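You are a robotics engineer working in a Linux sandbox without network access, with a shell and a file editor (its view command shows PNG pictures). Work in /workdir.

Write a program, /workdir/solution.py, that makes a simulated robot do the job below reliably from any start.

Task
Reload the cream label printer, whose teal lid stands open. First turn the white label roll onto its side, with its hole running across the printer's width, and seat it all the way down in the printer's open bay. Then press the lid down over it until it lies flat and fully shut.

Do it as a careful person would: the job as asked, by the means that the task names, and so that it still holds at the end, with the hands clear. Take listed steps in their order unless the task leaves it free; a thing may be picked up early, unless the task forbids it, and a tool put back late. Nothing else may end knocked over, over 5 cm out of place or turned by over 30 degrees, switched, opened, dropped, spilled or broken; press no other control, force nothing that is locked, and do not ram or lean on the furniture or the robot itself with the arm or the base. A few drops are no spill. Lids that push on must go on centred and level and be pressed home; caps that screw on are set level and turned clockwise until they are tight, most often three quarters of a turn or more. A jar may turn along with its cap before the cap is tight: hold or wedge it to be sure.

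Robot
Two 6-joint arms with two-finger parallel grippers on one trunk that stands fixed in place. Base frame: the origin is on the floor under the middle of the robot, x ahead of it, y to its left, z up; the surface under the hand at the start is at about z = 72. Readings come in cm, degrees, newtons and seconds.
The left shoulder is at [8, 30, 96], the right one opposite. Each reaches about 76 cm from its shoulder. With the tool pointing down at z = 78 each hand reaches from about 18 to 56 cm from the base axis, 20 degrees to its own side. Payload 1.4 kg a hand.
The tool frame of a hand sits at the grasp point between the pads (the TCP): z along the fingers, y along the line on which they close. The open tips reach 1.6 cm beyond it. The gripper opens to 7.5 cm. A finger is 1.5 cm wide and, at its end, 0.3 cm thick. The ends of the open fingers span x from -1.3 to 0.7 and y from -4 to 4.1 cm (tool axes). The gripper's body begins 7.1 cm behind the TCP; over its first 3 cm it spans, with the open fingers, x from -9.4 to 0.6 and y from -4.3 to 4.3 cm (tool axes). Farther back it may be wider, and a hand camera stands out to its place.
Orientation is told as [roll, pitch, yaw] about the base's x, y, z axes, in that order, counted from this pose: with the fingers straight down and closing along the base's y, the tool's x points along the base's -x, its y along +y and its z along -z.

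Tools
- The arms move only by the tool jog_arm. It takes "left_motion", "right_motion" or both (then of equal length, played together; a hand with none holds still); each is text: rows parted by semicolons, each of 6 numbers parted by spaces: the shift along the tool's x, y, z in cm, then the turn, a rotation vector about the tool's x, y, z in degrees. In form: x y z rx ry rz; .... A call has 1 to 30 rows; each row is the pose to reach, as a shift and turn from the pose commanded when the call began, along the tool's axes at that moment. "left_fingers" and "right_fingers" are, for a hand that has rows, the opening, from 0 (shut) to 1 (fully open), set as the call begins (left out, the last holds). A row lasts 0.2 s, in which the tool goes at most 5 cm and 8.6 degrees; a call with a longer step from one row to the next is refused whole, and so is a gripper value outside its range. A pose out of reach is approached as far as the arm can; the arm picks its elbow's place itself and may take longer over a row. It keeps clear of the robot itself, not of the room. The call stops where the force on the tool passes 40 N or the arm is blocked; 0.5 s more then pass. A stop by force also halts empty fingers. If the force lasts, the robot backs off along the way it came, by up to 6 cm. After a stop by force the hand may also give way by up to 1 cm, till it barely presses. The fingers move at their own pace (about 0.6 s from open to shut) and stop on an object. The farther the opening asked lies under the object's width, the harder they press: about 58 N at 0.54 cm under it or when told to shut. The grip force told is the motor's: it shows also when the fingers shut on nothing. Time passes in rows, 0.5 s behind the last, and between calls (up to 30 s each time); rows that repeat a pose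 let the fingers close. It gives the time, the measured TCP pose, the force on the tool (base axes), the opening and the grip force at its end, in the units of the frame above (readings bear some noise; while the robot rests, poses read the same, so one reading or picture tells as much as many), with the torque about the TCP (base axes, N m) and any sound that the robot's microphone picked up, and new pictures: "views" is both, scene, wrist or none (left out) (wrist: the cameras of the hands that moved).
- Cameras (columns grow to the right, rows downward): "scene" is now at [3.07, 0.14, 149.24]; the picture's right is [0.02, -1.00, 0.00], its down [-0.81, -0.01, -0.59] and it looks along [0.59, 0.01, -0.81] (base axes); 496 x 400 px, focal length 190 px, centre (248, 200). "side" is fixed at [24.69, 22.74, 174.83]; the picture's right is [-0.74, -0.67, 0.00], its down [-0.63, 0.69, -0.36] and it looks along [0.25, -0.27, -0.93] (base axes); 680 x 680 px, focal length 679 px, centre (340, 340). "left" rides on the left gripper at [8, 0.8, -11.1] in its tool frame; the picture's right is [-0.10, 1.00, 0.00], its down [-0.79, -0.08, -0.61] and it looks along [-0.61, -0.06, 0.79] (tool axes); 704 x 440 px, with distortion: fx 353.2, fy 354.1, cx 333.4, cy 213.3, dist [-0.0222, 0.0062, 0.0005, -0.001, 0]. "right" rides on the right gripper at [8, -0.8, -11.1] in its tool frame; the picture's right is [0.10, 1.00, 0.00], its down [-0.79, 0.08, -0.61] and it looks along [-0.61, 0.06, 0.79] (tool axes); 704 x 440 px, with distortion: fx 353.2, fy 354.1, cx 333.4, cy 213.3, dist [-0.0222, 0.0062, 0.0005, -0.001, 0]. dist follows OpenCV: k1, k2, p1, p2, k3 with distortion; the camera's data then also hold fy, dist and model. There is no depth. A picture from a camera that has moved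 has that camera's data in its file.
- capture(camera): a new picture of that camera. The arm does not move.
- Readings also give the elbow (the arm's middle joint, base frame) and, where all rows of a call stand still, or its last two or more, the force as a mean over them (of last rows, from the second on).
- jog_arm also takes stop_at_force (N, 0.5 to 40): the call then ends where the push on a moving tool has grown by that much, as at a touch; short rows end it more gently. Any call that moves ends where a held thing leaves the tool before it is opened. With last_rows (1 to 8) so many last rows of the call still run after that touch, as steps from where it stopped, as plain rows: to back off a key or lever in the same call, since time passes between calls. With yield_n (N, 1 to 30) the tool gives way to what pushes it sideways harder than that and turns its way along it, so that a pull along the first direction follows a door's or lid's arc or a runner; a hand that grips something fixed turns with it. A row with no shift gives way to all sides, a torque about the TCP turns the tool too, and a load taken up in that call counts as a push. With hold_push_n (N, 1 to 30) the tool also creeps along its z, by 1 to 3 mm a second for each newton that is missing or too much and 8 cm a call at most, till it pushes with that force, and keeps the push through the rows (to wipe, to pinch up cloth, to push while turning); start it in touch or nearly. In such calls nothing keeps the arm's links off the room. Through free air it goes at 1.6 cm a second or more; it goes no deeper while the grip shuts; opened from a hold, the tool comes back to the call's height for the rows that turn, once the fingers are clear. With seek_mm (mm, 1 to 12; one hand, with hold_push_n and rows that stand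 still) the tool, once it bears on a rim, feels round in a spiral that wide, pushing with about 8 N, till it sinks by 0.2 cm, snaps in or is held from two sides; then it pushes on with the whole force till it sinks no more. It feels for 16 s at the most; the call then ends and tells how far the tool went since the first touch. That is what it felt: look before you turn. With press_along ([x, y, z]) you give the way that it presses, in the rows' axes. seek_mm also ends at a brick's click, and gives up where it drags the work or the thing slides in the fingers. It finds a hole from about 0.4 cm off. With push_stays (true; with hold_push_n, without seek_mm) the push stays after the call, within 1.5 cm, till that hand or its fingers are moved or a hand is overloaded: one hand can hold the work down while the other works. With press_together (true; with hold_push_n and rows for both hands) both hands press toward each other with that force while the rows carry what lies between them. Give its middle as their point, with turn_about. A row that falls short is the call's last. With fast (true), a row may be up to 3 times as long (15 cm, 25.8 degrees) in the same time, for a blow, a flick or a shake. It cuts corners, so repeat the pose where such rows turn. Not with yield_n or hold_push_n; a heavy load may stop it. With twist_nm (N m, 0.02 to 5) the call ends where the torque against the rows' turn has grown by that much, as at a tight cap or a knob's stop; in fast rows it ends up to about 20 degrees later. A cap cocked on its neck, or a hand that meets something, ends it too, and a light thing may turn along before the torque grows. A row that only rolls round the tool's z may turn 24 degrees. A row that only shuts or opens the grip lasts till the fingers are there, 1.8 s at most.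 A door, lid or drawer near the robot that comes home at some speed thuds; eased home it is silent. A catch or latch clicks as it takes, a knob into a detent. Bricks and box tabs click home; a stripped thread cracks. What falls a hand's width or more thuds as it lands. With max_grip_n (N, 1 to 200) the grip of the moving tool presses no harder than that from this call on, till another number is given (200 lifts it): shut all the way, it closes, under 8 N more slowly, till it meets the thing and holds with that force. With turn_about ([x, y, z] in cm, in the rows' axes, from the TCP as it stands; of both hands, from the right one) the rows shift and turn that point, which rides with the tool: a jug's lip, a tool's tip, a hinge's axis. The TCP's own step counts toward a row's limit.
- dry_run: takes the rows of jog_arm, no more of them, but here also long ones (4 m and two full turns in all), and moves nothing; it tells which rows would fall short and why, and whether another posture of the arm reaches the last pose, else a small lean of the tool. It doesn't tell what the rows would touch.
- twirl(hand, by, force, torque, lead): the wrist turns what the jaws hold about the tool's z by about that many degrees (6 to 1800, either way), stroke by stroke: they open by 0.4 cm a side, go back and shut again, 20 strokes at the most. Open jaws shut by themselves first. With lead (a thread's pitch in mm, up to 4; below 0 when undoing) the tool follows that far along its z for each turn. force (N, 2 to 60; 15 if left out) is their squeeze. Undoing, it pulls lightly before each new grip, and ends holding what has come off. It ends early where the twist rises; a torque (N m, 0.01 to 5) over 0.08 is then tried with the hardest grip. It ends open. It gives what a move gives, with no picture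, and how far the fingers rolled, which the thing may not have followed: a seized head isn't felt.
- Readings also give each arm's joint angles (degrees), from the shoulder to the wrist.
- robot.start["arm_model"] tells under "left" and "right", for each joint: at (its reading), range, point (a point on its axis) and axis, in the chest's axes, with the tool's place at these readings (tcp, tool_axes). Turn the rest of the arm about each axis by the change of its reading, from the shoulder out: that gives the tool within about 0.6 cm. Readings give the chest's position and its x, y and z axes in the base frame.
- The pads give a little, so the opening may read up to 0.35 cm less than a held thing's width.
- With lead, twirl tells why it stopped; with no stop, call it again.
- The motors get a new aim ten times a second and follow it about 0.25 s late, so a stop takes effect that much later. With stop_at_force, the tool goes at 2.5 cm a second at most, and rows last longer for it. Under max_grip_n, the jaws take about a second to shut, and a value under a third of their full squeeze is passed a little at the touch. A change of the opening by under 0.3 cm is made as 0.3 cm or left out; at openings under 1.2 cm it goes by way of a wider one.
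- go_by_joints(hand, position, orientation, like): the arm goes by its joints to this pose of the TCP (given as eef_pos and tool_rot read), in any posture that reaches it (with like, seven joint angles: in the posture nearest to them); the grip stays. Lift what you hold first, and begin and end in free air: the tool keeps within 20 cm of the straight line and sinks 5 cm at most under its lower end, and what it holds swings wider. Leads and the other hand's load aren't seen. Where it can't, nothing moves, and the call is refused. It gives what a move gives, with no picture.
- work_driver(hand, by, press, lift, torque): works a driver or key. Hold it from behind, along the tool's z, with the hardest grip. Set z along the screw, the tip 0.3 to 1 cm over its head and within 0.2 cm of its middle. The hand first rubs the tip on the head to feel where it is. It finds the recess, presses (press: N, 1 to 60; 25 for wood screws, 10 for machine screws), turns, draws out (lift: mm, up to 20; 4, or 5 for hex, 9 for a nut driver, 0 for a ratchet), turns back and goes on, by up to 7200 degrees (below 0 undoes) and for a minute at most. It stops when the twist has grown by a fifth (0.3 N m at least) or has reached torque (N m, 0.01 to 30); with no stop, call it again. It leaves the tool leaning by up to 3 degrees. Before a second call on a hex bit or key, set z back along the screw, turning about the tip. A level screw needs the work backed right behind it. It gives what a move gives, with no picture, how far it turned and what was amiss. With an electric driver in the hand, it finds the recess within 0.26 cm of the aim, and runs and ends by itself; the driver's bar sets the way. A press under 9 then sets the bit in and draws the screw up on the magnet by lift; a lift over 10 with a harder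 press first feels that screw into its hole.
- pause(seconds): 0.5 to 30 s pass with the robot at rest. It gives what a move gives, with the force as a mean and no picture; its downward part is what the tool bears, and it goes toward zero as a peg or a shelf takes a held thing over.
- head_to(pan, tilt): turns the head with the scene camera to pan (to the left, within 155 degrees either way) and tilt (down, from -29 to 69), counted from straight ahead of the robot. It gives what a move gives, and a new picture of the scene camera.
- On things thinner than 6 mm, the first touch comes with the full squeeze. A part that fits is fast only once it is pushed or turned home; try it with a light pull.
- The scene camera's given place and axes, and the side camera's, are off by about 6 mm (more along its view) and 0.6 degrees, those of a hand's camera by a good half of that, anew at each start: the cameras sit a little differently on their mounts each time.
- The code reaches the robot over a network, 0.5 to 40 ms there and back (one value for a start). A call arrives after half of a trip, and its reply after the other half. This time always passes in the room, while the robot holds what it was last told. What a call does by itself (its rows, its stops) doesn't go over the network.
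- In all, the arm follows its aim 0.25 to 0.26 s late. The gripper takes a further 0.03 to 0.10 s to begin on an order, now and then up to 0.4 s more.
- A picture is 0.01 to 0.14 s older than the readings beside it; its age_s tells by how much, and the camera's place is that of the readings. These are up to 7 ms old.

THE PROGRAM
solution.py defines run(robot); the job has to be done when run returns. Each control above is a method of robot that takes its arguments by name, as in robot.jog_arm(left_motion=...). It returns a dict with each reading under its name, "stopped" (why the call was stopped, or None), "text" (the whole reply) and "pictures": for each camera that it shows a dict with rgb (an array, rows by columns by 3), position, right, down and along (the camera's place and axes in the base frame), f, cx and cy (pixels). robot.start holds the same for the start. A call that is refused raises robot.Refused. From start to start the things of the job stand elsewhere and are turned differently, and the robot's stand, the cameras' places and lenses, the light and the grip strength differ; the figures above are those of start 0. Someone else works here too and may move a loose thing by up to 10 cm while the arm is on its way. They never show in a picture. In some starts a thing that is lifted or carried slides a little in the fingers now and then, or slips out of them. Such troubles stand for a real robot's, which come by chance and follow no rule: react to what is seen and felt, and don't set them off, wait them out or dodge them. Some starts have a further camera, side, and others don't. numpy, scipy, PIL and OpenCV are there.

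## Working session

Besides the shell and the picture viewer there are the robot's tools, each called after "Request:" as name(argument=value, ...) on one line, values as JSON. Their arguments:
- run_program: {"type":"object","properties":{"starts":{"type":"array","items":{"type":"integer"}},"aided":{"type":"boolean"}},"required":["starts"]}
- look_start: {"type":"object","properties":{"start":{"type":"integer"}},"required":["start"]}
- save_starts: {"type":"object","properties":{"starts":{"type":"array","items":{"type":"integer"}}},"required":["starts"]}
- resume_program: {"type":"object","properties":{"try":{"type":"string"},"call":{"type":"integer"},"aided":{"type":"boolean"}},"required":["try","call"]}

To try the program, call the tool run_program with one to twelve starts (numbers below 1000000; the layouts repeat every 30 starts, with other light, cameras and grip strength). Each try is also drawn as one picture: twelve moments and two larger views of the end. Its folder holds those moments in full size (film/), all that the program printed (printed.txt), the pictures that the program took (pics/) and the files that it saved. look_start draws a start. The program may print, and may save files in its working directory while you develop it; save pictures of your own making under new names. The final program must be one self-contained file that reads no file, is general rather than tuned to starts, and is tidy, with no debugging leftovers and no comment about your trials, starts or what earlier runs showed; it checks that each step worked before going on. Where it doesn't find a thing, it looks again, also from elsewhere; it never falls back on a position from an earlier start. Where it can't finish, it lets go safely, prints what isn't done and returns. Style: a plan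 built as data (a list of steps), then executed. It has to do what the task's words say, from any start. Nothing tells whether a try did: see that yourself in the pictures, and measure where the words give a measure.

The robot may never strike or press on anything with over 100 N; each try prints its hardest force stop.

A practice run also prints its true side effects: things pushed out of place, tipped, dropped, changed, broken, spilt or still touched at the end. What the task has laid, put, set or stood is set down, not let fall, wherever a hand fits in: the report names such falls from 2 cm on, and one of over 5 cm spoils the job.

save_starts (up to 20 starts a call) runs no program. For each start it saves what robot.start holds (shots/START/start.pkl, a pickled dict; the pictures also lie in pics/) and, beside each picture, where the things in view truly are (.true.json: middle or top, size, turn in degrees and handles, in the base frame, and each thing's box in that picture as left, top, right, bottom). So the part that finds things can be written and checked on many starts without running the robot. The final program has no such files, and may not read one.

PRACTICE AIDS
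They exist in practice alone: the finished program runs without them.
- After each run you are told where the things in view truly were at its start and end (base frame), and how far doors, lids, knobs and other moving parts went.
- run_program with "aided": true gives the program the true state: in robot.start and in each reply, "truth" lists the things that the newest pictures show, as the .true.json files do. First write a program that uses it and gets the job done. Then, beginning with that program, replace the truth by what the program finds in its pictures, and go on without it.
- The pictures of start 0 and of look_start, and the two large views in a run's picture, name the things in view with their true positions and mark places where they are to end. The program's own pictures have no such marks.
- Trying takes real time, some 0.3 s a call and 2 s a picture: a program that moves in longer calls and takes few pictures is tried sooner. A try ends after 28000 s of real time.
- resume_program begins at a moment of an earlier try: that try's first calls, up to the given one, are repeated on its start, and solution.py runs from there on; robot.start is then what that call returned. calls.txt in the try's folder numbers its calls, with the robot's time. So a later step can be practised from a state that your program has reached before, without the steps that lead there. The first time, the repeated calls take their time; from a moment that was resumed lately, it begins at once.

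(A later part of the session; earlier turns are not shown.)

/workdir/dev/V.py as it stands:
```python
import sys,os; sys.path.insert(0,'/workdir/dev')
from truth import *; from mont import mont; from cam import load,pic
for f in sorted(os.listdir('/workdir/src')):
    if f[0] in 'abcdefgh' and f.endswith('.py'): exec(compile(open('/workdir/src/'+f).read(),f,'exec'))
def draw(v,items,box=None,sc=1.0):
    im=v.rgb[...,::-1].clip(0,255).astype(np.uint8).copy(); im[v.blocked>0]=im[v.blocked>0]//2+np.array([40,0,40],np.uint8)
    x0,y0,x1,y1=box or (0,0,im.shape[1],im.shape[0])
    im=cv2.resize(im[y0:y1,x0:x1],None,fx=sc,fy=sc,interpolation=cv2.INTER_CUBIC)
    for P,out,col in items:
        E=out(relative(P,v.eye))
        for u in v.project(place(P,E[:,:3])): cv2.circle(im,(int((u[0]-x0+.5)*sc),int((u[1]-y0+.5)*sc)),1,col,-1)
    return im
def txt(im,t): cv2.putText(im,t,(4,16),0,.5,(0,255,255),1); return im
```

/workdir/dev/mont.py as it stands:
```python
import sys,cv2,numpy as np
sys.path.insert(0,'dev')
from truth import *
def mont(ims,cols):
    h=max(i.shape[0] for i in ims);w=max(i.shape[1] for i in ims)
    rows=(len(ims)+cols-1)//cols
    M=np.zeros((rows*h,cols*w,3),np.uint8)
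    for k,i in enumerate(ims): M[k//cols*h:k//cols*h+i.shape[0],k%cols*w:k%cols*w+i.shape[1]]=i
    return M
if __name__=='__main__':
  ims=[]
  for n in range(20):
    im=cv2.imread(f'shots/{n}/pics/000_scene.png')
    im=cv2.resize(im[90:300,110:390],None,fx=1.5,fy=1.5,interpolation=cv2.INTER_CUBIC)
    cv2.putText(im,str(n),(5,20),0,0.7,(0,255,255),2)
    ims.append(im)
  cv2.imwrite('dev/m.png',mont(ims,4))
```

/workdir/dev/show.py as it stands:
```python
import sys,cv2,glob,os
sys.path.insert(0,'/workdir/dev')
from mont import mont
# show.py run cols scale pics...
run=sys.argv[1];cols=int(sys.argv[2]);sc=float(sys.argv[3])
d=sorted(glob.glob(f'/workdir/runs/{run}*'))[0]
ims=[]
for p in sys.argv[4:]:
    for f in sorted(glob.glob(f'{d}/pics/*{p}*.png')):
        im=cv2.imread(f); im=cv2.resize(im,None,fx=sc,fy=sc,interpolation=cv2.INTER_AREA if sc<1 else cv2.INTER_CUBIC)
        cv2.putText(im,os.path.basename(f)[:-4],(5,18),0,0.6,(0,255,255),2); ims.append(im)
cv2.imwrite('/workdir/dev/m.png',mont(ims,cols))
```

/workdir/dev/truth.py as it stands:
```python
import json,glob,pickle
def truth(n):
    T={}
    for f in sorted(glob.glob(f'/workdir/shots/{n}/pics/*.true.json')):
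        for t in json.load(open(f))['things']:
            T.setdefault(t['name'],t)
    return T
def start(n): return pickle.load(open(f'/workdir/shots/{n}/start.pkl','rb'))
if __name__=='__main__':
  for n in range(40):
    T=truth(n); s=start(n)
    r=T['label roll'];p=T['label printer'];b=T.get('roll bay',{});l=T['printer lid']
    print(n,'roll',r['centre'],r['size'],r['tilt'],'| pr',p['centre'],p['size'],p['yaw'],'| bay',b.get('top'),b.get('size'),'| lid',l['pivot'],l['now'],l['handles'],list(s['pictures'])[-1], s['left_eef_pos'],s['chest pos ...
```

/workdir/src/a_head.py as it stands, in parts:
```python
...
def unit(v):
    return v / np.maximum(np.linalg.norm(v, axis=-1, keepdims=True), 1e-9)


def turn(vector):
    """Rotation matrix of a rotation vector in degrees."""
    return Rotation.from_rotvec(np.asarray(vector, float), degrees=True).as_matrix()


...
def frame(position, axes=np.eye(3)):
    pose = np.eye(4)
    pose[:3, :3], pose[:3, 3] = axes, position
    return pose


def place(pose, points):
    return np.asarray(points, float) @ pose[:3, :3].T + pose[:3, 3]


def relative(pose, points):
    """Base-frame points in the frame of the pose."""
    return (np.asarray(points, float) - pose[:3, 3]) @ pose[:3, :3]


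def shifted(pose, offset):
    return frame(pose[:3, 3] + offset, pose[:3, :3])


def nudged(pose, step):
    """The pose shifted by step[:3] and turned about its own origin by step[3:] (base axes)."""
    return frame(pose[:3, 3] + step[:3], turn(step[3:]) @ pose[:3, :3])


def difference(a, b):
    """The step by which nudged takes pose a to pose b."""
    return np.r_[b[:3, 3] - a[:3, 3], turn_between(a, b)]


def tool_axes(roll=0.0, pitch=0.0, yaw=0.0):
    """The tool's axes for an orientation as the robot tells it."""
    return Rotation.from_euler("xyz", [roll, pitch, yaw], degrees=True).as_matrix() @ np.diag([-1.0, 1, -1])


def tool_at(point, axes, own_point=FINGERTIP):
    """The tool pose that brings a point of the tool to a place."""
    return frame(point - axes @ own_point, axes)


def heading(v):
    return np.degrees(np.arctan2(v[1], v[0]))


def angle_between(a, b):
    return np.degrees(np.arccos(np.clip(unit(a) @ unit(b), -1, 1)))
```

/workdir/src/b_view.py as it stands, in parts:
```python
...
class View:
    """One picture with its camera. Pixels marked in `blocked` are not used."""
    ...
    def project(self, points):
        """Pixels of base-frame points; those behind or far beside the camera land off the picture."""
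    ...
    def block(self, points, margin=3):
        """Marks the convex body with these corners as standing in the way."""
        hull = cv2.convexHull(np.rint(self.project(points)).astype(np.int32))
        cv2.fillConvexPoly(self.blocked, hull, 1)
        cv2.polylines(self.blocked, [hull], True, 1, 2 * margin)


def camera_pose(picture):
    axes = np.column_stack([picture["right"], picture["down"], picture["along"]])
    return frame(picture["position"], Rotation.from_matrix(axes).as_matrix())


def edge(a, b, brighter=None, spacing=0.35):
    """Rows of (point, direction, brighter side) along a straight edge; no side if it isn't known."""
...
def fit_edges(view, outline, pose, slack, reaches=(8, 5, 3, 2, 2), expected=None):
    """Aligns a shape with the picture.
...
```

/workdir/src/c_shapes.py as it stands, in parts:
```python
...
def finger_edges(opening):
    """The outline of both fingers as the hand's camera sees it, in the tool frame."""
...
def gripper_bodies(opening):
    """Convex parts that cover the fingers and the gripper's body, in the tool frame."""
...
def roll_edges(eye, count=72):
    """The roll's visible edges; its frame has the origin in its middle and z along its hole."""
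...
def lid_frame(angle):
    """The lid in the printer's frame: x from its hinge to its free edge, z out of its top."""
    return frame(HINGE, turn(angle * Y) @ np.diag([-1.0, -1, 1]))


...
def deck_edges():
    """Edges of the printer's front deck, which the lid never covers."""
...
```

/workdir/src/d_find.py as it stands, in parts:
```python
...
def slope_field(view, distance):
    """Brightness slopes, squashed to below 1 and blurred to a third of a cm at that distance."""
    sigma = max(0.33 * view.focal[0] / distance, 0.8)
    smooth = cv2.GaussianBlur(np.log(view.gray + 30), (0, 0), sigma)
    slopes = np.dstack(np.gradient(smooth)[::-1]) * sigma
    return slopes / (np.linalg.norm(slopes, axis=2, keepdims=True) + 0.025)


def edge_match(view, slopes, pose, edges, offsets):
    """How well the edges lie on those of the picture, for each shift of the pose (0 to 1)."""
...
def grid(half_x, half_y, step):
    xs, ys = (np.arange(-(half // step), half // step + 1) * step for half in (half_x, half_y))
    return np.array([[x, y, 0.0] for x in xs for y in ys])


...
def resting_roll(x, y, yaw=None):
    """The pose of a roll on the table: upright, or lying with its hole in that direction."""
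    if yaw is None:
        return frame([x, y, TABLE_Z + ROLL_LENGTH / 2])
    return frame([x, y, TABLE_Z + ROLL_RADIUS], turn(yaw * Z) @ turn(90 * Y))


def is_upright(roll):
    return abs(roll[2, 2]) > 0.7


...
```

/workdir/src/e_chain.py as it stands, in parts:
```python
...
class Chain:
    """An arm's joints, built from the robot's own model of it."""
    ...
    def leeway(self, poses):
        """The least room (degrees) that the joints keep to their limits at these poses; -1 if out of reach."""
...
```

```bash
cd /workdir; cat > src/f_arm.py <<'E'

class Setback(Exception):
    """A step did not work out; the message says what was seen or felt."""


def between(a, b, stride, sweep):
    """Evenly spaced poses from a (left out) to b, at most `stride` cm and `sweep` degrees apart."""
    step = difference(a, b)
    count = max(1, int(np.ceil(max(np.linalg.norm(step[:3]) / stride, np.linalg.norm(step[3:]) / sweep))))
    return [nudged(a, step * k / count) for k in range(1, count + 1)]


class Arm:
    """One soft arm. `aim` is the pose commanded, `pose` the best guess of where the tool is."""

    def __init__(self, robot, readings, side):
        self.robot, self.readings, self.side = robot, readings, side
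        self.chain = Chain(readings, side)
        self.shoulder = self.chain.points[0]
        self.twist = np.eye(3)  # how the true tool is turned against the one that is read
        self.aim = self.rest = self.pose
        self.mount = np.linalg.inv(self.pose) @ camera_pose(readings["pictures"][side])
        self.calibrated = False
        self.calibrate(readings["pictures"][side])

    def reading(self, name):
        return self.readings[f"{self.side}_{name}"]

    @property
    def pose(self):
        return frame(self.reading("eef_pos"), tool_axes(*self.reading("tool_rot")) @ self.twist)

    @property
    def opening(self):
        return self.reading("gripper_width")

    def calibrate(self, picture):
        """Finds how the camera sits on the hand from where it shows the fingers."""
        view = View(picture, self.mount)
        fingers, share, _ = fit_edges(view, lambda eye: finger_edges(self.opening), np.eye(4),
                                      [0.3] * 6, (20, 14, 8, 5, 3, 2, 2))
        if share > 0.6:
            self.mount, self.calibrated = np.linalg.inv(fingers) @ self.mount, True

    def look(self):
        picture = self.robot.capture(camera=self.side)["pictures"][self.side]
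        if not self.calibrated:
            self.calibrate(picture)
        view = View(picture, self.pose @ self.mount)
        for body in gripper_bodies(self.opening):
            view.block(place(self.pose, body))
        return view

    def straighten(self, seen, axes):
        """Corrects the twist so that a thing seen has the given axes. Returns its corrected pose."""
        held = np.linalg.inv(self.pose) @ seen
        change = self.pose[:3, :3].T @ axes @ held[:3, :3].T
        self.twist = self.twist @ change
        self.aim = self.aim @ frame(np.zeros(3), change)
        return self.pose @ held

    def jog(self, aims, opening=None, **options):
        """Commands these poses, one a row."""
        untwist = frame(np.zeros(3), self.twist.T)
        if opening is not None:
            options[f"{self.side}_fingers"] = opening / FULL_OPENING
        for first in range(0, len(aims), 30):
            batch = aims[first:first + 30]
            steps = [np.linalg.inv(self.aim @ untwist) @ aim @ untwist for aim in batch]
            rows = [" ".join(f"{v:.3f}" for v in difference(np.eye(4), step)) for step in steps]
            reply = self.robot.jog_arm(**{f"{self.side}_motion": ";".join(rows)}, **options)
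            self.readings.update(reply, heard=reply.get("heard"))
            self.aim = self.pose if reply["stopped"] else batch[-1]
            if reply["stopped"]:
                raise Setback(f"the {self.side} arm was stopped ({reply['stopped']})")

    def move(self, *poses, stride=3.0, sweep=6.0, **options):
        """Goes through the poses on straight lines, without making up for the arm's softness."""
        aims = [aim for a, b in zip((self.aim, *poses), poses) for aim in between(a, b, stride, sweep)]
        self.jog(aims + aims[-1:], **options)

    def grip(self, opening):
        self.jog([self.aim] * 4, opening)

    def settle(self, goal, slack=0.1, tries=5):
        """Corrects the aim until the tool is at the goal (in free air)."""
        for attempt in range(tries):
            error = difference(self.pose, goal)
            if np.all(np.abs(error[:3]) < slack) and np.linalg.norm(error[3:]) < 0.8:
                break
            self.move(nudged(self.aim, error * (1.0 if attempt == 0 else 0.8)), stride=1.5)

    def lower(self, goal, stride, across=None, give=0.9):
        """Sinks to the goal in short strides, keeping in line with it (closely so along `across`).

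        Ends early where something holds the tool up by `give` cm. Returns the height left.
        """
        free_lag, waited = None, 0
        for _ in range(60):
            error = difference(self.pose, goal)
            lag = self.pose[2, 3] - self.aim[2, 3]
            if error[2] > -0.1 or (free_lag is not None and lag > free_lag + give):
                break
            step = 0.7 * error
            astray = across is not None and abs(error[:3] @ across) > 0.07 and waited < 4
            waited = waited + 1 if astray else 0
            step[2] = 0 if astray else max(error[2], -stride)
            height = self.pose[2, 3]
            self.move(nudged(self.aim, step), stride=1.0)
            if not astray and height - self.pose[2, 3] > -0.6 * step[2]:
                free_lag = self.pose[2, 3] - self.aim[2, 3]
        return self.pose[2, 3] - goal[2, 3]
E
cat > dev/build.py <<'E'
import sys,os
parts=[f for f in sorted(os.listdir('/workdir/src')) if f.endswith('.py')]
t=''.join(open('/workdir/src/'+f).read().rstrip('\n')+'\n\n' for f in parts).rstrip('\n')+'\n'
for extra in sys.argv[1:]: t+='\n'+open('/workdir/dev/'+extra).read()
open('/workdir/solution.py','w').write(t)
compile(t,'solution.py','exec'); print(len(t.splitlines()),'lines')
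E
cat > dev/e4.py <<'E'
def run(robot):
    np.set_printoptions(precision=2,suppress=True,linewidth=200)
    rd=dict(robot.start); T={t['name']:t for t in robot.start['truth']}
    L,R=Arm(robot,rd,'left'),Arm(robot,rd,'right')
    def truth(tag=''):
        for t in robot.capture(camera='side')['truth']:
            if t['name']=='label roll': print('  TRUE',tag,t['centre'],t['yaw'],t['tilt']); return t
    def say(a,tag):
        print(tag,'at',a.pose[:3,3],'lag',difference(a.pose,a.aim),'w',a.opening,rd['heard'] or '')
    def level(P):
        ax=P[:3,2]
        want=np.sign(ax[2])*Z if is_upright(P) else unit(ax*[1,1,0])
        return turn(unit(np.cross(ax,want))*angle_between(ax,want))@P[:3,:3]
    def see(a,P,held=False,search=3):
        v=a.look()
        if search:
            off=grid(search,search,.3); m=edge_match(v,slope_field(v,np.linalg.norm(v.eye-P[:3,3])),P,roll_edges(relative(P,v.eye)),off)
            P=shifted(P,off[m.argmax()])
        Q,sh,n=fit_edges(v,roll_edges,P,[2,2,2,4,4,4],(14,10,6,4,3,2,2))
        if not held: Q=a.straighten(Q,level(Q))
        print('  see',round(sh,2),n,'pos',Q[:3,3],'axis',Q[:3,2],'in tool',relative(a.pose,Q[:3,3]),a.pose[:3,:3].T@Q[:3,2],'twist',difference(np.eye(4),frame([0,0,0],a.twist))[3:])
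        return Q
    pr=frame(np.r_[T['label printer']['centre'][:2],72])
    roll=frame(T['label roll']['centre'])
    yaw=50
    def wall(roll,depth):
        A=tool_axes(0,0,yaw)
        return tool_at(roll[:3,3]+(3.6-depth)*Z,A,np.array([-0.45,-2.85,1.6]))
    R.move(shifted(wall(roll,-7),[0,0,2]),opening=5.25); roll=see(R,roll)
    R.move(wall(roll,-2)); R.settle(wall(roll,-2),0.3); roll=see(R,roll)
    R.settle(wall(roll,-0.8),0.1); roll=see(R,roll)
    print('left',R.lower(wall(roll,1.1),0.5)); say(R,'in')
    R.grip(0); say(R,'grip'); truth()
    roll=see(R,roll,True,0); hold=np.linalg.inv(R.pose)@frame(roll[:3,3],turn(yaw*Z))
    spot=place(pr,[-15,-17,0]); head=90
    def carried(tilt,clear,c=spot,yw=head-90):
        t=np.radians(tilt)
        return frame(np.r_[c[:2],72+clear+4*np.sin(t)+3.6*np.cos(t)],turn(yw*Z)@turn(tilt*X))@np.linalg.inv(hold)
    path=[carried(0,2.8,roll[:3,3],yaw)]+[carried(t,2.8) for t in (0,20,40,60,82)]
    print('leeway',R.chain.leeway(path+[carried(82,0)]))
    R.move(*path,stride=2); say(R,'turned'); truth()
    roll=see(R,R.pose@hold,True,0)
    print('left',R.lower(carried(82,-1.5),0.5,give=0.6)); say(R,'down'); truth()
    roll=see(R,R.pose@hold,True,0)
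    R.grip(4.7); say(R,'open'); truth(); roll=see(R,roll,True,0)
    out=shifted(R.aim,-2.5*R.pose[:3,2]); R.move(out,stride=0.5); say(R,'out'); truth()
    robot.pause(seconds=3); truth()
    R.move(shifted(R.aim,[0,-3,4])@frame([0,0,0],turn(25*X)),R.rest); say(R,'rest'); t=truth()
    robot.capture(camera='scene')
    roll=resting_roll(*t['centre'][:2],head)
    def ends(roll,depth):
        ax=roll[:3,2]*np.sign(roll[1,2])
        return tool_at(roll[:3,3]+(4-depth)*Z,tool_axes(0,-28,heading(ax)-90))
    L.move(shifted(L.pose,[0,0,4]),shifted(ends(roll,-9),[-6,0,0])); roll=see(L,roll)
    L.move(ends(roll,-4)); L.settle(ends(roll,-4),0.3); roll=see(L,roll)
    L.settle(ends(roll,-2),0.2); roll=see(L,roll)
    L.lower(ends(roll,-0.7),0.5,roll[:3,2]); say(L,'near'); roll=see(L,roll)
    print('left',L.lower(ends(roll,1.3),0.3,roll[:3,2])); say(L,'in'); roll=see(L,roll); truth()
    L.grip(0); say(L,'grip'); truth(); roll=see(L,roll,True,0)
    hold=np.linalg.inv(L.pose)@roll
    A=tool_axes(0,-28,0)
    def over(p): return frame(p-A@hold[:3,3],A)
    L.move(shifted(L.aim,[0,0,12]),stride=1.5); say(L,'up'); see(L,L.pose@hold,True,0); truth()
    L.move(over(place(pr,[-10,-6,16]))); L.look()
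    L.move(over(place(pr,[-2,0,16]))); L.look()
    L.move(over(place(pr,[5.5,0,15]))); L.settle(over(place(pr,[5.5,0,14.5]))); see(L,L.pose@hold,True,0); t=truth()
    off=place(pr,[5.5,0,14.5])-t['centre']; print('off',off)
    L.settle(over(place(pr,[5.5,0,13.2])+off)); L.look(); truth()
    print('left',L.lower(over(place(pr,[5.5,0,4.5])+off),0.7)); say(L,'seat'); truth(); L.look()
    L.grip(7.5); say(L,'open'); truth()
    L.move(shifted(L.aim,[0,0,8]),stride=1); truth(); L.look()
    L.move(shifted(L.aim,[-12,0,3])); L.look()
E
python3 dev/build.py e4.py
```

```text
650 lines
```

Request:
run_program(starts=[0], aided=true)

```text
start 0: the program ran to its end; ended at 98 s after 108 calls; force stops 0; side effects: none; picture: runs/009_start0/film.png
truly, at the start (base frame, cm): label roll middle [39.1, -5.7, 75.6], turned -168.0 degrees; roll bay top [56.5, 12.0, 73.2], turned -90.0 degrees; printer lid middle [67.5, 12.0, 87.9], turned to 100.0 degrees (shut 0.0, open 100.0); print button middle [44.8, 7.8, 81.4], slid to -0.0 (shut 0.0, open 0.3); scrubbing brush middle [60.7, 28.0, 76.2], turned 0.0 degrees; label printer middle [51.0, 12.0, 76.2], turned -90.0 degrees; lot card middle [40.0, -50.0, 72.0], turned -90.0 degrees; sponge middle [59.0, 38.0, 73.6]; label printer cord middle [64.2, 25.6, 76.9]; pulp punnet middle [65.0, -27.0, 75.2], turned -92.0 degrees; stamp drawer middle [41.8, -32.0, 59.3], slid to 0.0 (shut 0.0, open 38.0); sweet potato middle [65.0, -41.1, 74.2], turned 6.0 degrees; sweet potato middle [65.0, -47.6, 74.3], turned 2.0 degrees; label drawer middle [41.8, 14.5, 59.3], slid to 0.0 (shut 0.0, open 38.0); red cull tub middle [64.5, -8.0, 78.0], turned -90.0 degrees; sweet potato middle [65.0, -53.9, 74.3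], turned -2.0 degrees
truly, at the end (base frame, cm): label roll middle [54.1, 12.7, 77.2], turned -178.0 degrees; printer lid middle [65.4, 12.9, 87.9], turned to 100.0 degrees (shut 0.0, open 100.0); print button middle [42.8, 8.4, 81.4], slid to -0.0 (shut 0.0, open 0.3); label printer middle [49.0, 12.7, 76.2], turned -89.0 degrees; lot card middle [40.0, -50.0, 72.0], turned -90.0 degrees; label printer cord middle [63.2, 25.4, 77.0]; scrubbing brush middle [60.7, 28.0, 76.2], turned 0.0 degrees; pulp punnet middle [65.0, -27.0, 75.2], turned -92.0 degrees; stamp drawer middle [41.8, -32.0, 59.3], slid to 0.0 (shut 0.0, open 38.0); sweet potato middle [65.0, -41.1, 74.2], turned 6.0 degrees; red cull tub middle [64.5, -8.0, 78.0], turned -90.0 degrees; label drawer middle [41.8, 14.5, 59.3], slid to 0.0 (shut 0.0, open 38.0); sweet potato middle [65.0, -47.6, 74.3], turned 2.0 degrees; sponge middle [59.0, 38.0, 73.6]; label printer plug middle [74.7, 25.5, 74.3], turned -93.0 degrees; sweet potato middle [65.0, -53.9, 74.3], turned -2.0 degrees
truly, parts that move: printer lid turns from 0 (shut) to 100 (open) degrees: 100 at the start, 100 to 100 on the way, 100 at the end; print button slides from 0 (shut) to 3 (open) mm: -0 at the start, -0 to -0 on the way, -0 at the end; stamp drawer slides from 0 (shut) to 380 (open) mm: 0 at the start, 0 to 0 on the way, 0 at the end; label drawer slides from 0 (shut) to 380 (open) mm: 0 at the start, 0 to 0 on the way, 0 at the end; spray bottle trigger turns from 0 (shut) to 20 (open) degrees: -0 at the start, -0 to -0 on the way, -0 at the end
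 -4.89 76.87] axis [ 0.05 -0.99  0.11] in tool [-0.24 -2.33  4.17] [-0.04 -0.02 -1.  ] twist [ 0.67  1.14 -0.02]
open at [35.58 -8.78 79.69] lag [-0.17 -0.18 -0.02  0.43  0.5   0.53] w 4.72 
  TRUE  [36.2, -4.5, 76.0] -176.0 90
  see 0.95 154 pos [35.66 -4.85 76.5 ] axis [ 0.08 -1.   -0.01] in tool [-0.08 -2.65  4.31] [-0.07 -0.14 -0.99] twist [ 0.67  1.14 -0.02]
out at [ 35.16 -11.25  79.39] lag [ 0.28 -0.19  0.6   0.53 -0.8   0.23] w 4.72 
  TRUE  [36.7, -4.6, 76.0] -178.0 90
  TRUE  [36.7, -4.6, 76.0] -178.0 90
rest at [ 39.73 -30.15  88.75] lag [ 0.1  -0.16 -0.3  -0.43  0.36 -0.13] w 4.72 
  TRUE  [36.7, -4.6, 76.0] -178.0 90
  see 0.97 77 pos [36.21 -4.65 75.86] axis [-0.02  1.    0.  ] in tool [ 1.44  0.14 15.98] [ 0.02  1.   -0.02] twist [ 0.03 -0.   -0.01]
  see 0.98 60 pos [36.53 -4.37 76.06] axis [-0.02  1.   -0.  ] in tool [3.92 0.48 8.53] [ 0.    1.   -0.01] twist [-0.36  0.    0.19]
  see 0.99 67 pos [36.55 -4.41 76.02] axis [-0.02  1.    0.  ] in tool [ 3.07 -0.    6.89] [-0.  1. -0.] twist [-0.31  0.    0.17]
near at [35.96 -4.36 82.23] lag [-0.06 -0.01 -0.68  0.2   0.06 -0.12] w 7.51 
  see 0.98 81 pos [36.53 -4.49 76.02] axis [-0.02  1.   -0.  ] in tool [ 2.39 -0.16  5.75] [0. 1. 0.] twist [-0.33  0.    0.18]
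left -0.1408178682705028
in at [36.05 -4.53 80.09] lag [-0.25  0.16 -0.55  0.51  0.26 -0.22] w 7.51 
  see 0.99 85 pos [36.58 -4.48 76.05] axis [-0.02  1.   -0.  ] in tool [1.43 0.04 3.81] [-0.  1.  0.] twist [-0.39  0.    0.21]
  TRUE  [36.7, -4.6, 76.0] -178.0 90
grip at [36.09 -4.5  80.07] lag [-0.29  0.13 -0.53  0.42  0.26 -0.06] w 7.18 
  TRUE  [36.8, -4.6, 76.0] -178.0 90
  see 0.99 81 pos [36.62 -4.47 76.03] axis [-0.02  1.    0.  ] in tool [1.43 0.01 3.81] [-0.  1. -0.] twist [-0.39  0.    0.21]
up at [35.56 -3.88 89.63] lag [ 0.24 -0.49  1.91 -2.32 -2.07  0.03] w 7.18 
  see 0.89 81 pos [35.92 -3.66 85.58] axis [-0.02  1.    0.05] in tool [1.43 0.01 3.81] [-0.  1. -0.] twist [-0.39  0.    0.21]
  TRUE  [36.0, -3.8, 85.4] -174.0 93
  see 0.91 81 pos [56.38 11.95 86.42] axis [-0.  1.  0.] in tool [1.44 0.02 3.8 ] [ 0.  1. -0.] twist [-0.39  0.    0.21]
  TRUE  [56.3, 11.7, 86.4] -178.0 90
off [0.2 0.3 0.1]
  TRUE  [56.6, 12.1, 85.2] -178.0 90
left 0.764350874242183
seat at [56.2  12.22 81.4 ] lag [ 0.77 -0.04 -0.78 -0.03 -1.45  0.09] w 7.18 
  TRUE  [56.7, 12.0, 77.4] -179.0 90
open at [56.13 12.17 81.46] lag [ 0.84  0.01 -0.84  0.06 -1.45  0.14] w 7.18 
  TRUE  [56.7, 12.0, 77.4] -179.0 90
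  TRUE  [54.1, 12.7, 77.2] -178.0 90
```

```bash
cd /workdir; head -22 runs/009_start0/printed.txt | cut -c1-200; tail -22 runs/009_start0/calls.txt | cut -c1-260; ls runs/009_start0/pics | grep png | tr '\n' ' '
```

```text
  see 0.87 171 pos [38.29 -5.78 75.54] axis [-0. -0.  1.] in tool [-0.87 -2.02 14.46] [ 0.05 -0.   -1.  ] twist [ 0.08  3.62 -0.01]
  see 0.87 160 pos [38.69 -5.39 75.77] axis [0. 0. 1.] in tool [-0.7  -2.52  7.07] [-0.04 -0.01 -1.  ] twist [ 0.75  1.35 -0.02]
  see 0.92 157 pos [38.64 -5.4  75.77] axis [0. 0. 1.] in tool [-0.44 -2.86  6.06] [-0.  0. -1.] twist [ 0.67  1.14 -0.02]
left -0.02774004524225404
in at [36.19 -3.83 79.84] lag [-0.19 -0.05 -0.47 -0.55  0.36  0.13] w 5.29 
grip at [36.32 -3.89 79.87] lag [-0.32  0.01 -0.5  -0.3   0.67  0.14] w 3.19 
  TRUE  [38.8, -5.5, 75.6] -166.0 0
  see 0.88 139 pos [38.37 -5.12 75.76] axis [ 0. -0.  1.] in tool [-0.36 -2.33  4.13] [-0.01 -0.01 -1.  ] twist [ 0.67  1.14 -0.02]
leeway 9.772345103235407
turned at [36.01 -8.65 81.33] lag [-0.39 -0.09  0.84  2.2  -0.19  2.02] w 3.13 
  TRUE  [36.9, -4.7, 77.7] 171.0 80
  see 0.91 140 pos [36.39 -5.   78.27] axis [-0.01 -0.99  0.17] in tool [-0.24 -2.33  4.16] [-0.03 -0.02 -1.  ] twist [ 0.67  1.14 -0.02]
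left 1.8518030545399427
down at [35.61 -8.72 79.72] lag [-0.2  -0.24 -0.05  0.43  0.6   0.53] w 3.13 
  TRUE  [36.4, -4.6, 76.4] 176.0 83
  see 0.95 140 pos [35.85 -4.89 76.87] axis [ 0.05 -0.99  0.11] in tool [-0.24 -2.33  4.17] [-0.04 -0.02 -1.  ] twist [ 0.67  1.14 -0.02]
open at [35.58 -8.78 79.69] lag [-0.17 -0.18 -0.02  0.43  0.5   0.53] w 4.72 
  TRUE  [36.2, -4.5, 76.0] -176.0 90
  see 0.95 154 pos [35.66 -4.85 76.5 ] axis [ 0.08 -1.   -0.01] in tool [-0.08 -2.65  4.31] [-0.07 -0.14 -0.99] twist [ 0.67  1.14 -0.02]
out at [ 35.16 -11.25  79.39] lag [ 0.28 -0.19  0.6   0.53 -0.8   0.23] w 4.72 
  TRUE  [36.7, -4.6, 76.0] -178.0 90
  TRUE  [36.7, -4.6, 76.0] -178.0 90
87 80.5 s jog_arm
88 81.4 s jog_arm
89 82.3 s jog_arm
90 83.3 s jog_arm
91 84.2 s jog_arm
92 85.1 s jog_arm
93 86.1 s jog_arm
94 87.0 s jog_arm
95 88.0 s jog_arm
96 88.9 s jog_arm
97 89.8 s jog_arm
98 90.8 s jog_arm
99 91.7 s jog_arm
100 91.7 s capture
101 91.8 s capture
102 94.0 s jog_arm
103 94.0 s capture
104 96.4 s jog_arm
105 96.4 s capture
106 96.4 s capture
107 98.2 s jog_arm
108 98.2 s capture
000_left.png 000_right.png 000_scene.png 000_side.png 002_right.png 004_right.png 008_right.png 017_side.png 018_right.png 021_side.png 022_right.png 028_side.png 029_right.png 032_side.png 033_right.png 035_side.png 038_side.png 040_side.png 041_scene.png 043_left.png 047_left.png 050_left.png 063_left.png 074_left.png 075_side.png 078_side.png 079_left.png 081_left.png 082_side.png 084_left.png 087_left.png 091_left.png 092_side.png 097_left.png 098_side.png 115_side.png 116_left.png 119_side.png 121_side.png 122_left.png 124_left.png 
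```

View /workdir/runs/009_start0/film.png

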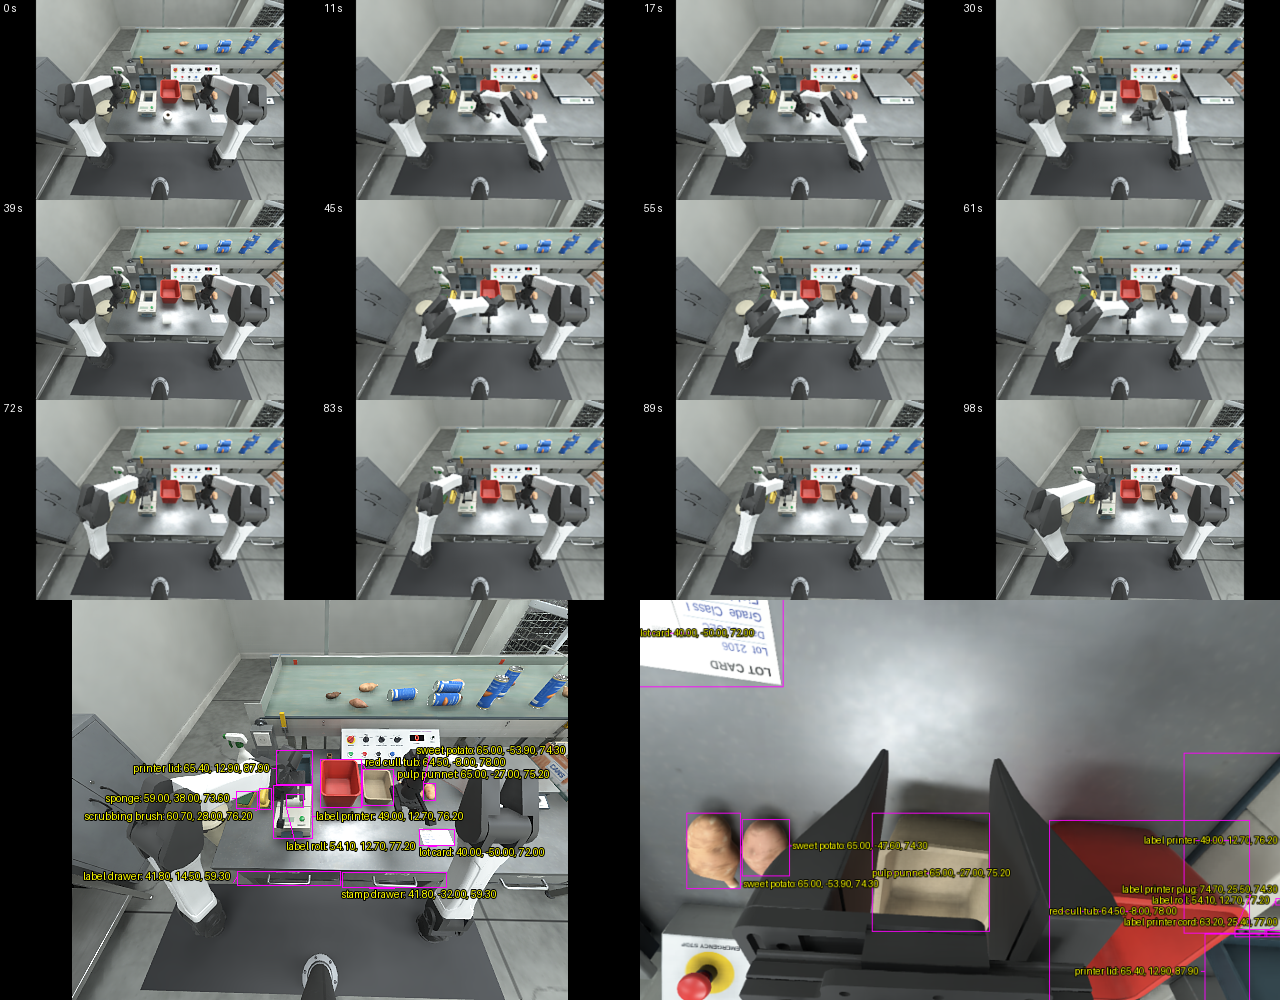

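```bash
cd /workdir; python3 dev/show.py 009 3 0.85 043_left 063_left 074_left 084_left 087_left 091_left 116_left 122_left 124_left
```

```text
(no output)
```

View /workdir/dev/m.png

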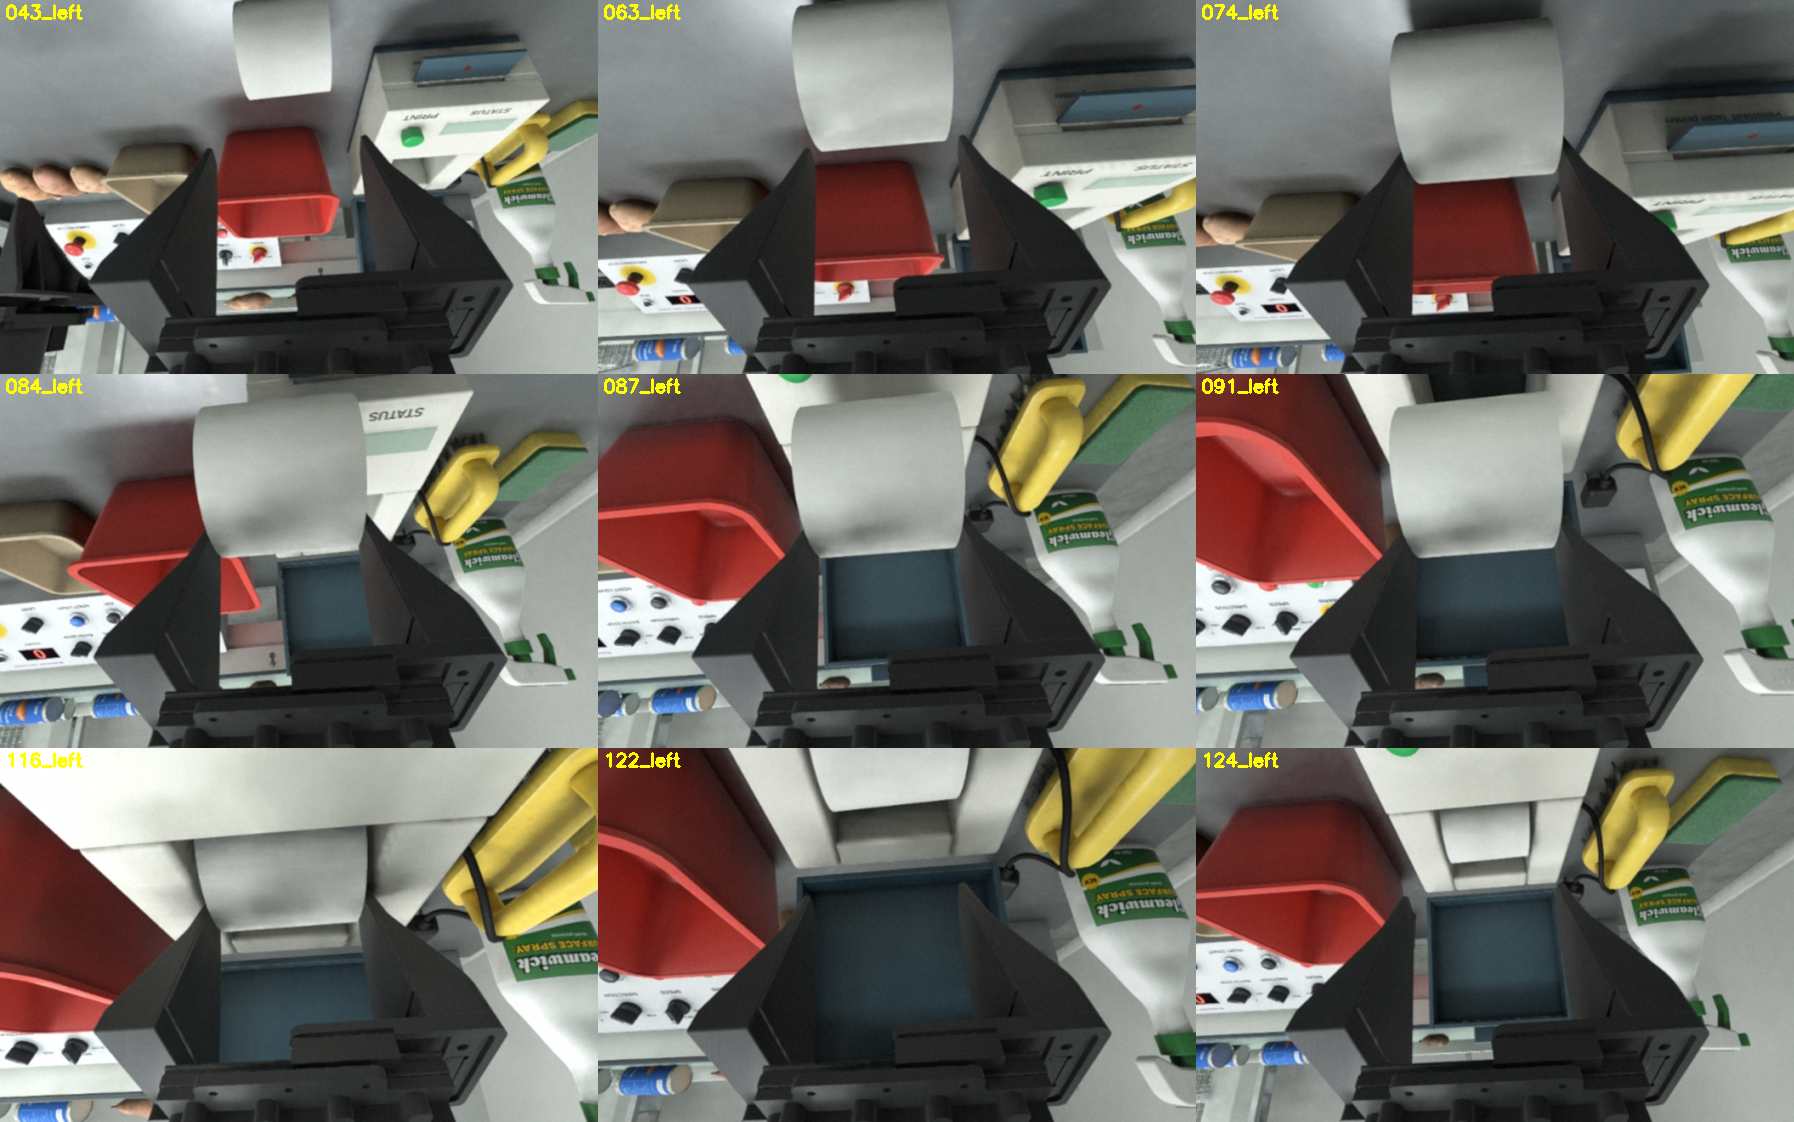

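```bash
cd /workdir; cat > dev/a.py <<'E'
from V import *
def calib(s,h):
    v=View(s['pictures'][h]);T=frame(s[h+'_eef_pos'],tool_axes(*s[h+'_tool_rot']))
    P,share,seen=fit_edges(v,lambda e:finger_edges(7.5),T,[.3]*6,(20,14,8,5,3,2,2))
    return np.linalg.inv(T)@v.pose, np.linalg.inv(P)@v.pose
def hv(c,nom,mount,w):
    T=camera_pose(c)@np.linalg.inv(nom); v=View(c,T@mount)
    for b in gripper_bodies(w): v.block(place(T,b))
    return v,T
if __name__=='__main__':
  s=start(0); nom,mount=calib(s,'left'); ims=[]
  for nm,G in(('124_l',frame([49,12.7,72],turn(1*Z))),('043_l',frame([51,12,72]))):
    v,T=hv(pic('009',nm),nom,mount,7.5)
    P,sh,seen=fit_edges(v,printer_edges,G,[2,2,2,4,4,4],(14,10,6,4,3,2,2)); print(sh,seen,difference(G,P))
    v.blocked[:]=0
    box=(200,0,500,340) if nm[0]=='1' else (400,20,700,360)
    ims.append(draw(v,[(P,printer_edges,(0,0,255))],box,3))
  cv2.imwrite('m.png',mont(ims,2))
E
cd dev; python3 a.py
```

```text
0.6836363636363636 275 [-0.31789648 -0.51226037 -0.36386379 -2.22814155  1.84216919 -1.69187533]
0.7442748091603053 262 [-0.36564001 -0.44380851 -0.8087719  -0.40095652  2.00045058 -1.43759792]
```

View /workdir/dev/m.png

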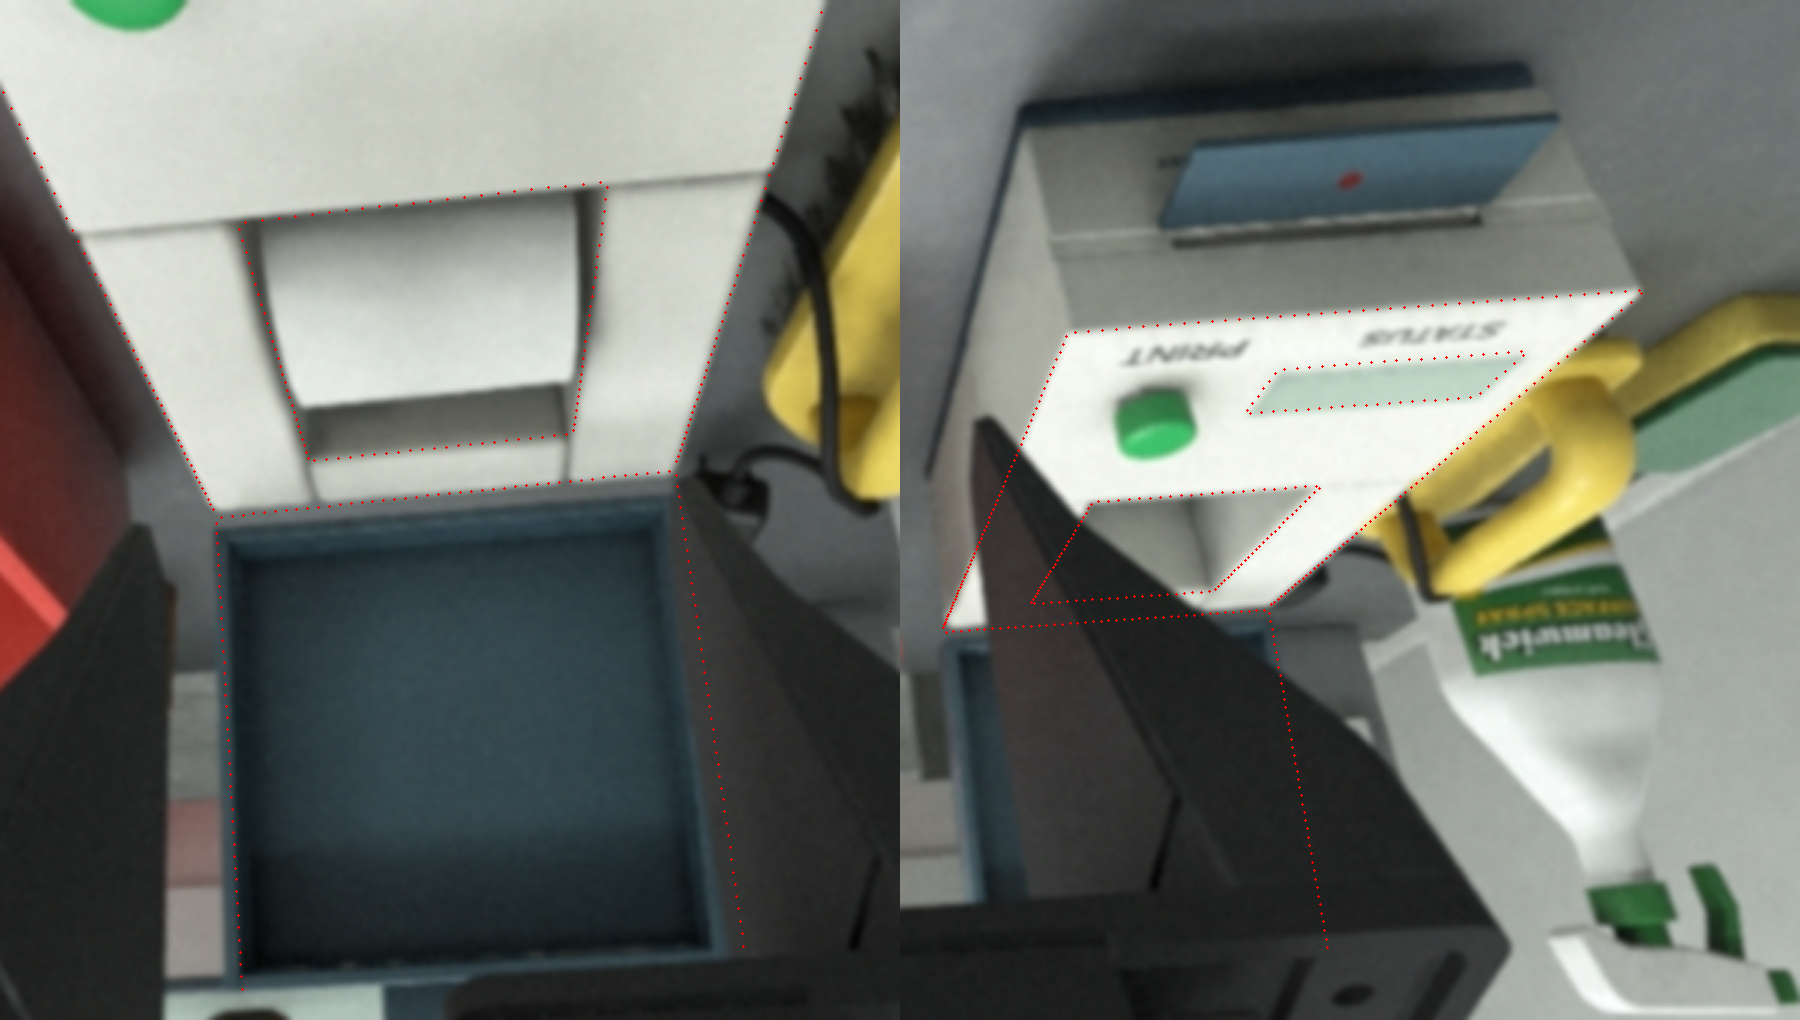

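```bash
cd /workdir/dev; cp a.py hv.py; cat > a.py <<'E'
from hv import *
def body(eye):
    z=DECK_Z
    edges=[deck_edges(), edge([BAY_FRONT,-BAY_SIDE,z],[BAY_FRONT,BAY_SIDE,z],-X), edge([BAY_BACK,-BAY_SIDE,z],[BAY_BACK,BAY_SIDE,z],X),edge([DECK_BACK,-DECK_SIDE,z],[DECK_BACK,DECK_SIDE,z],-X)]
    for s in(-1,1):
        edges.append(edge([-2.5,s*DECK_SIDE,z],[DECK_BACK,s*DECK_SIDE,z],-s*Y)); edges.append(edge([BAY_FRONT,s*BAY_SIDE,z],[BAY_BACK,s*BAY_SIDE,z],s*Y))
    return np.vstack(edges)
def rect(v,P,ar,yr,ppc=24):
    U,W=np.meshgrid(np.arange(yr[0],yr[1],1/ppc),np.arange(ar[0],ar[1],1/ppc))
    uv=v.project(place(P,np.dstack([W,U,0*U]))).astype(np.float32)
    im=cv2.remap(v.rgb[...,::-1].copy(),uv[...,0],uv[...,1],cv2.INTER_CUBIC); im=(255*(im.clip(0,255)/255)**0.7).astype(np.uint8)
    return im
def marks(im,ar,yr,As,Ys,ppc=24):
    for a in As:
        for y in np.arange(yr[0],yr[1],.5): cv2.circle(im,(int((y-yr[0])*ppc),int((a-ar[0])*ppc)),1,(0,0,255),-1)
    for y in Ys:
        for a in np.arange(ar[0],ar[1],.5): cv2.circle(im,(int((y-yr[0])*ppc),int((a-ar[0])*ppc)),1,(0,0,255),-1)
    return im
if __name__=='__main__':
  ims=[];ims2=[]
  for run,n,nm,w,G in(('009',0,'124_l',7.5,frame([49,12.7,72],turn(1*Z))),('007',3,'002_l',0,frame([51,7,72])),('003',0,'016_l',7.5,frame([51,12,72])),('003',0,'018_l',7.5,frame([51,12,72]))):
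    s=start(n); nom,mount=calib(s,'left')
    v,T=hv(pic(run,nm),nom,mount,w)
    off=grid(3,3,.3); m=edge_match(v,slope_field(v,22),G,body(0),off)
    P,sh,seen=fit_edges(v,body,shifted(G,off[m.argmax()]),[2,2,2,4,4,4],(14,10,6,4,3,2,2)); print(sh,seen,difference(G,P).round(2),relative(P,v.eye).round(1))
    ims.append(marks(rect(v,P@lid_frame(100),(-2,18),(-9,9)),(-2,18),(-9,9),[0,15],[-7.5,7.5]))
    ims2.append(marks(rect(v,P@frame([0,0,8.5]),(-3,15),(-9,9)),(-3,15),(-9,9),[.5,10.5,13],[-7.5,-4,4,7.5]))
  cv2.imwrite('m.png',mont(ims+ims2,4))
E
python3 a.py
```

```text
0.7966101694915254 236 [-0.19 -0.38 -0.42 -0.49  1.18 -1.56] [-17.1   0.3  25.6]
0.8360655737704918 305 [-1.89  0.67 -1.27 -0.64  5.03  2.11] [-21.1   5.1  33.2]
0.6513761467889908 218 [ 0.64 -0.36 -0.47 -1.   -3.58 -1.35] [-11.4   0.2  34.7]
0.6130653266331658 199 [ 0.69 -0.04 -0.43 -2.02 -3.04 -2.12] [-8.1 -0.7 25.3]
```

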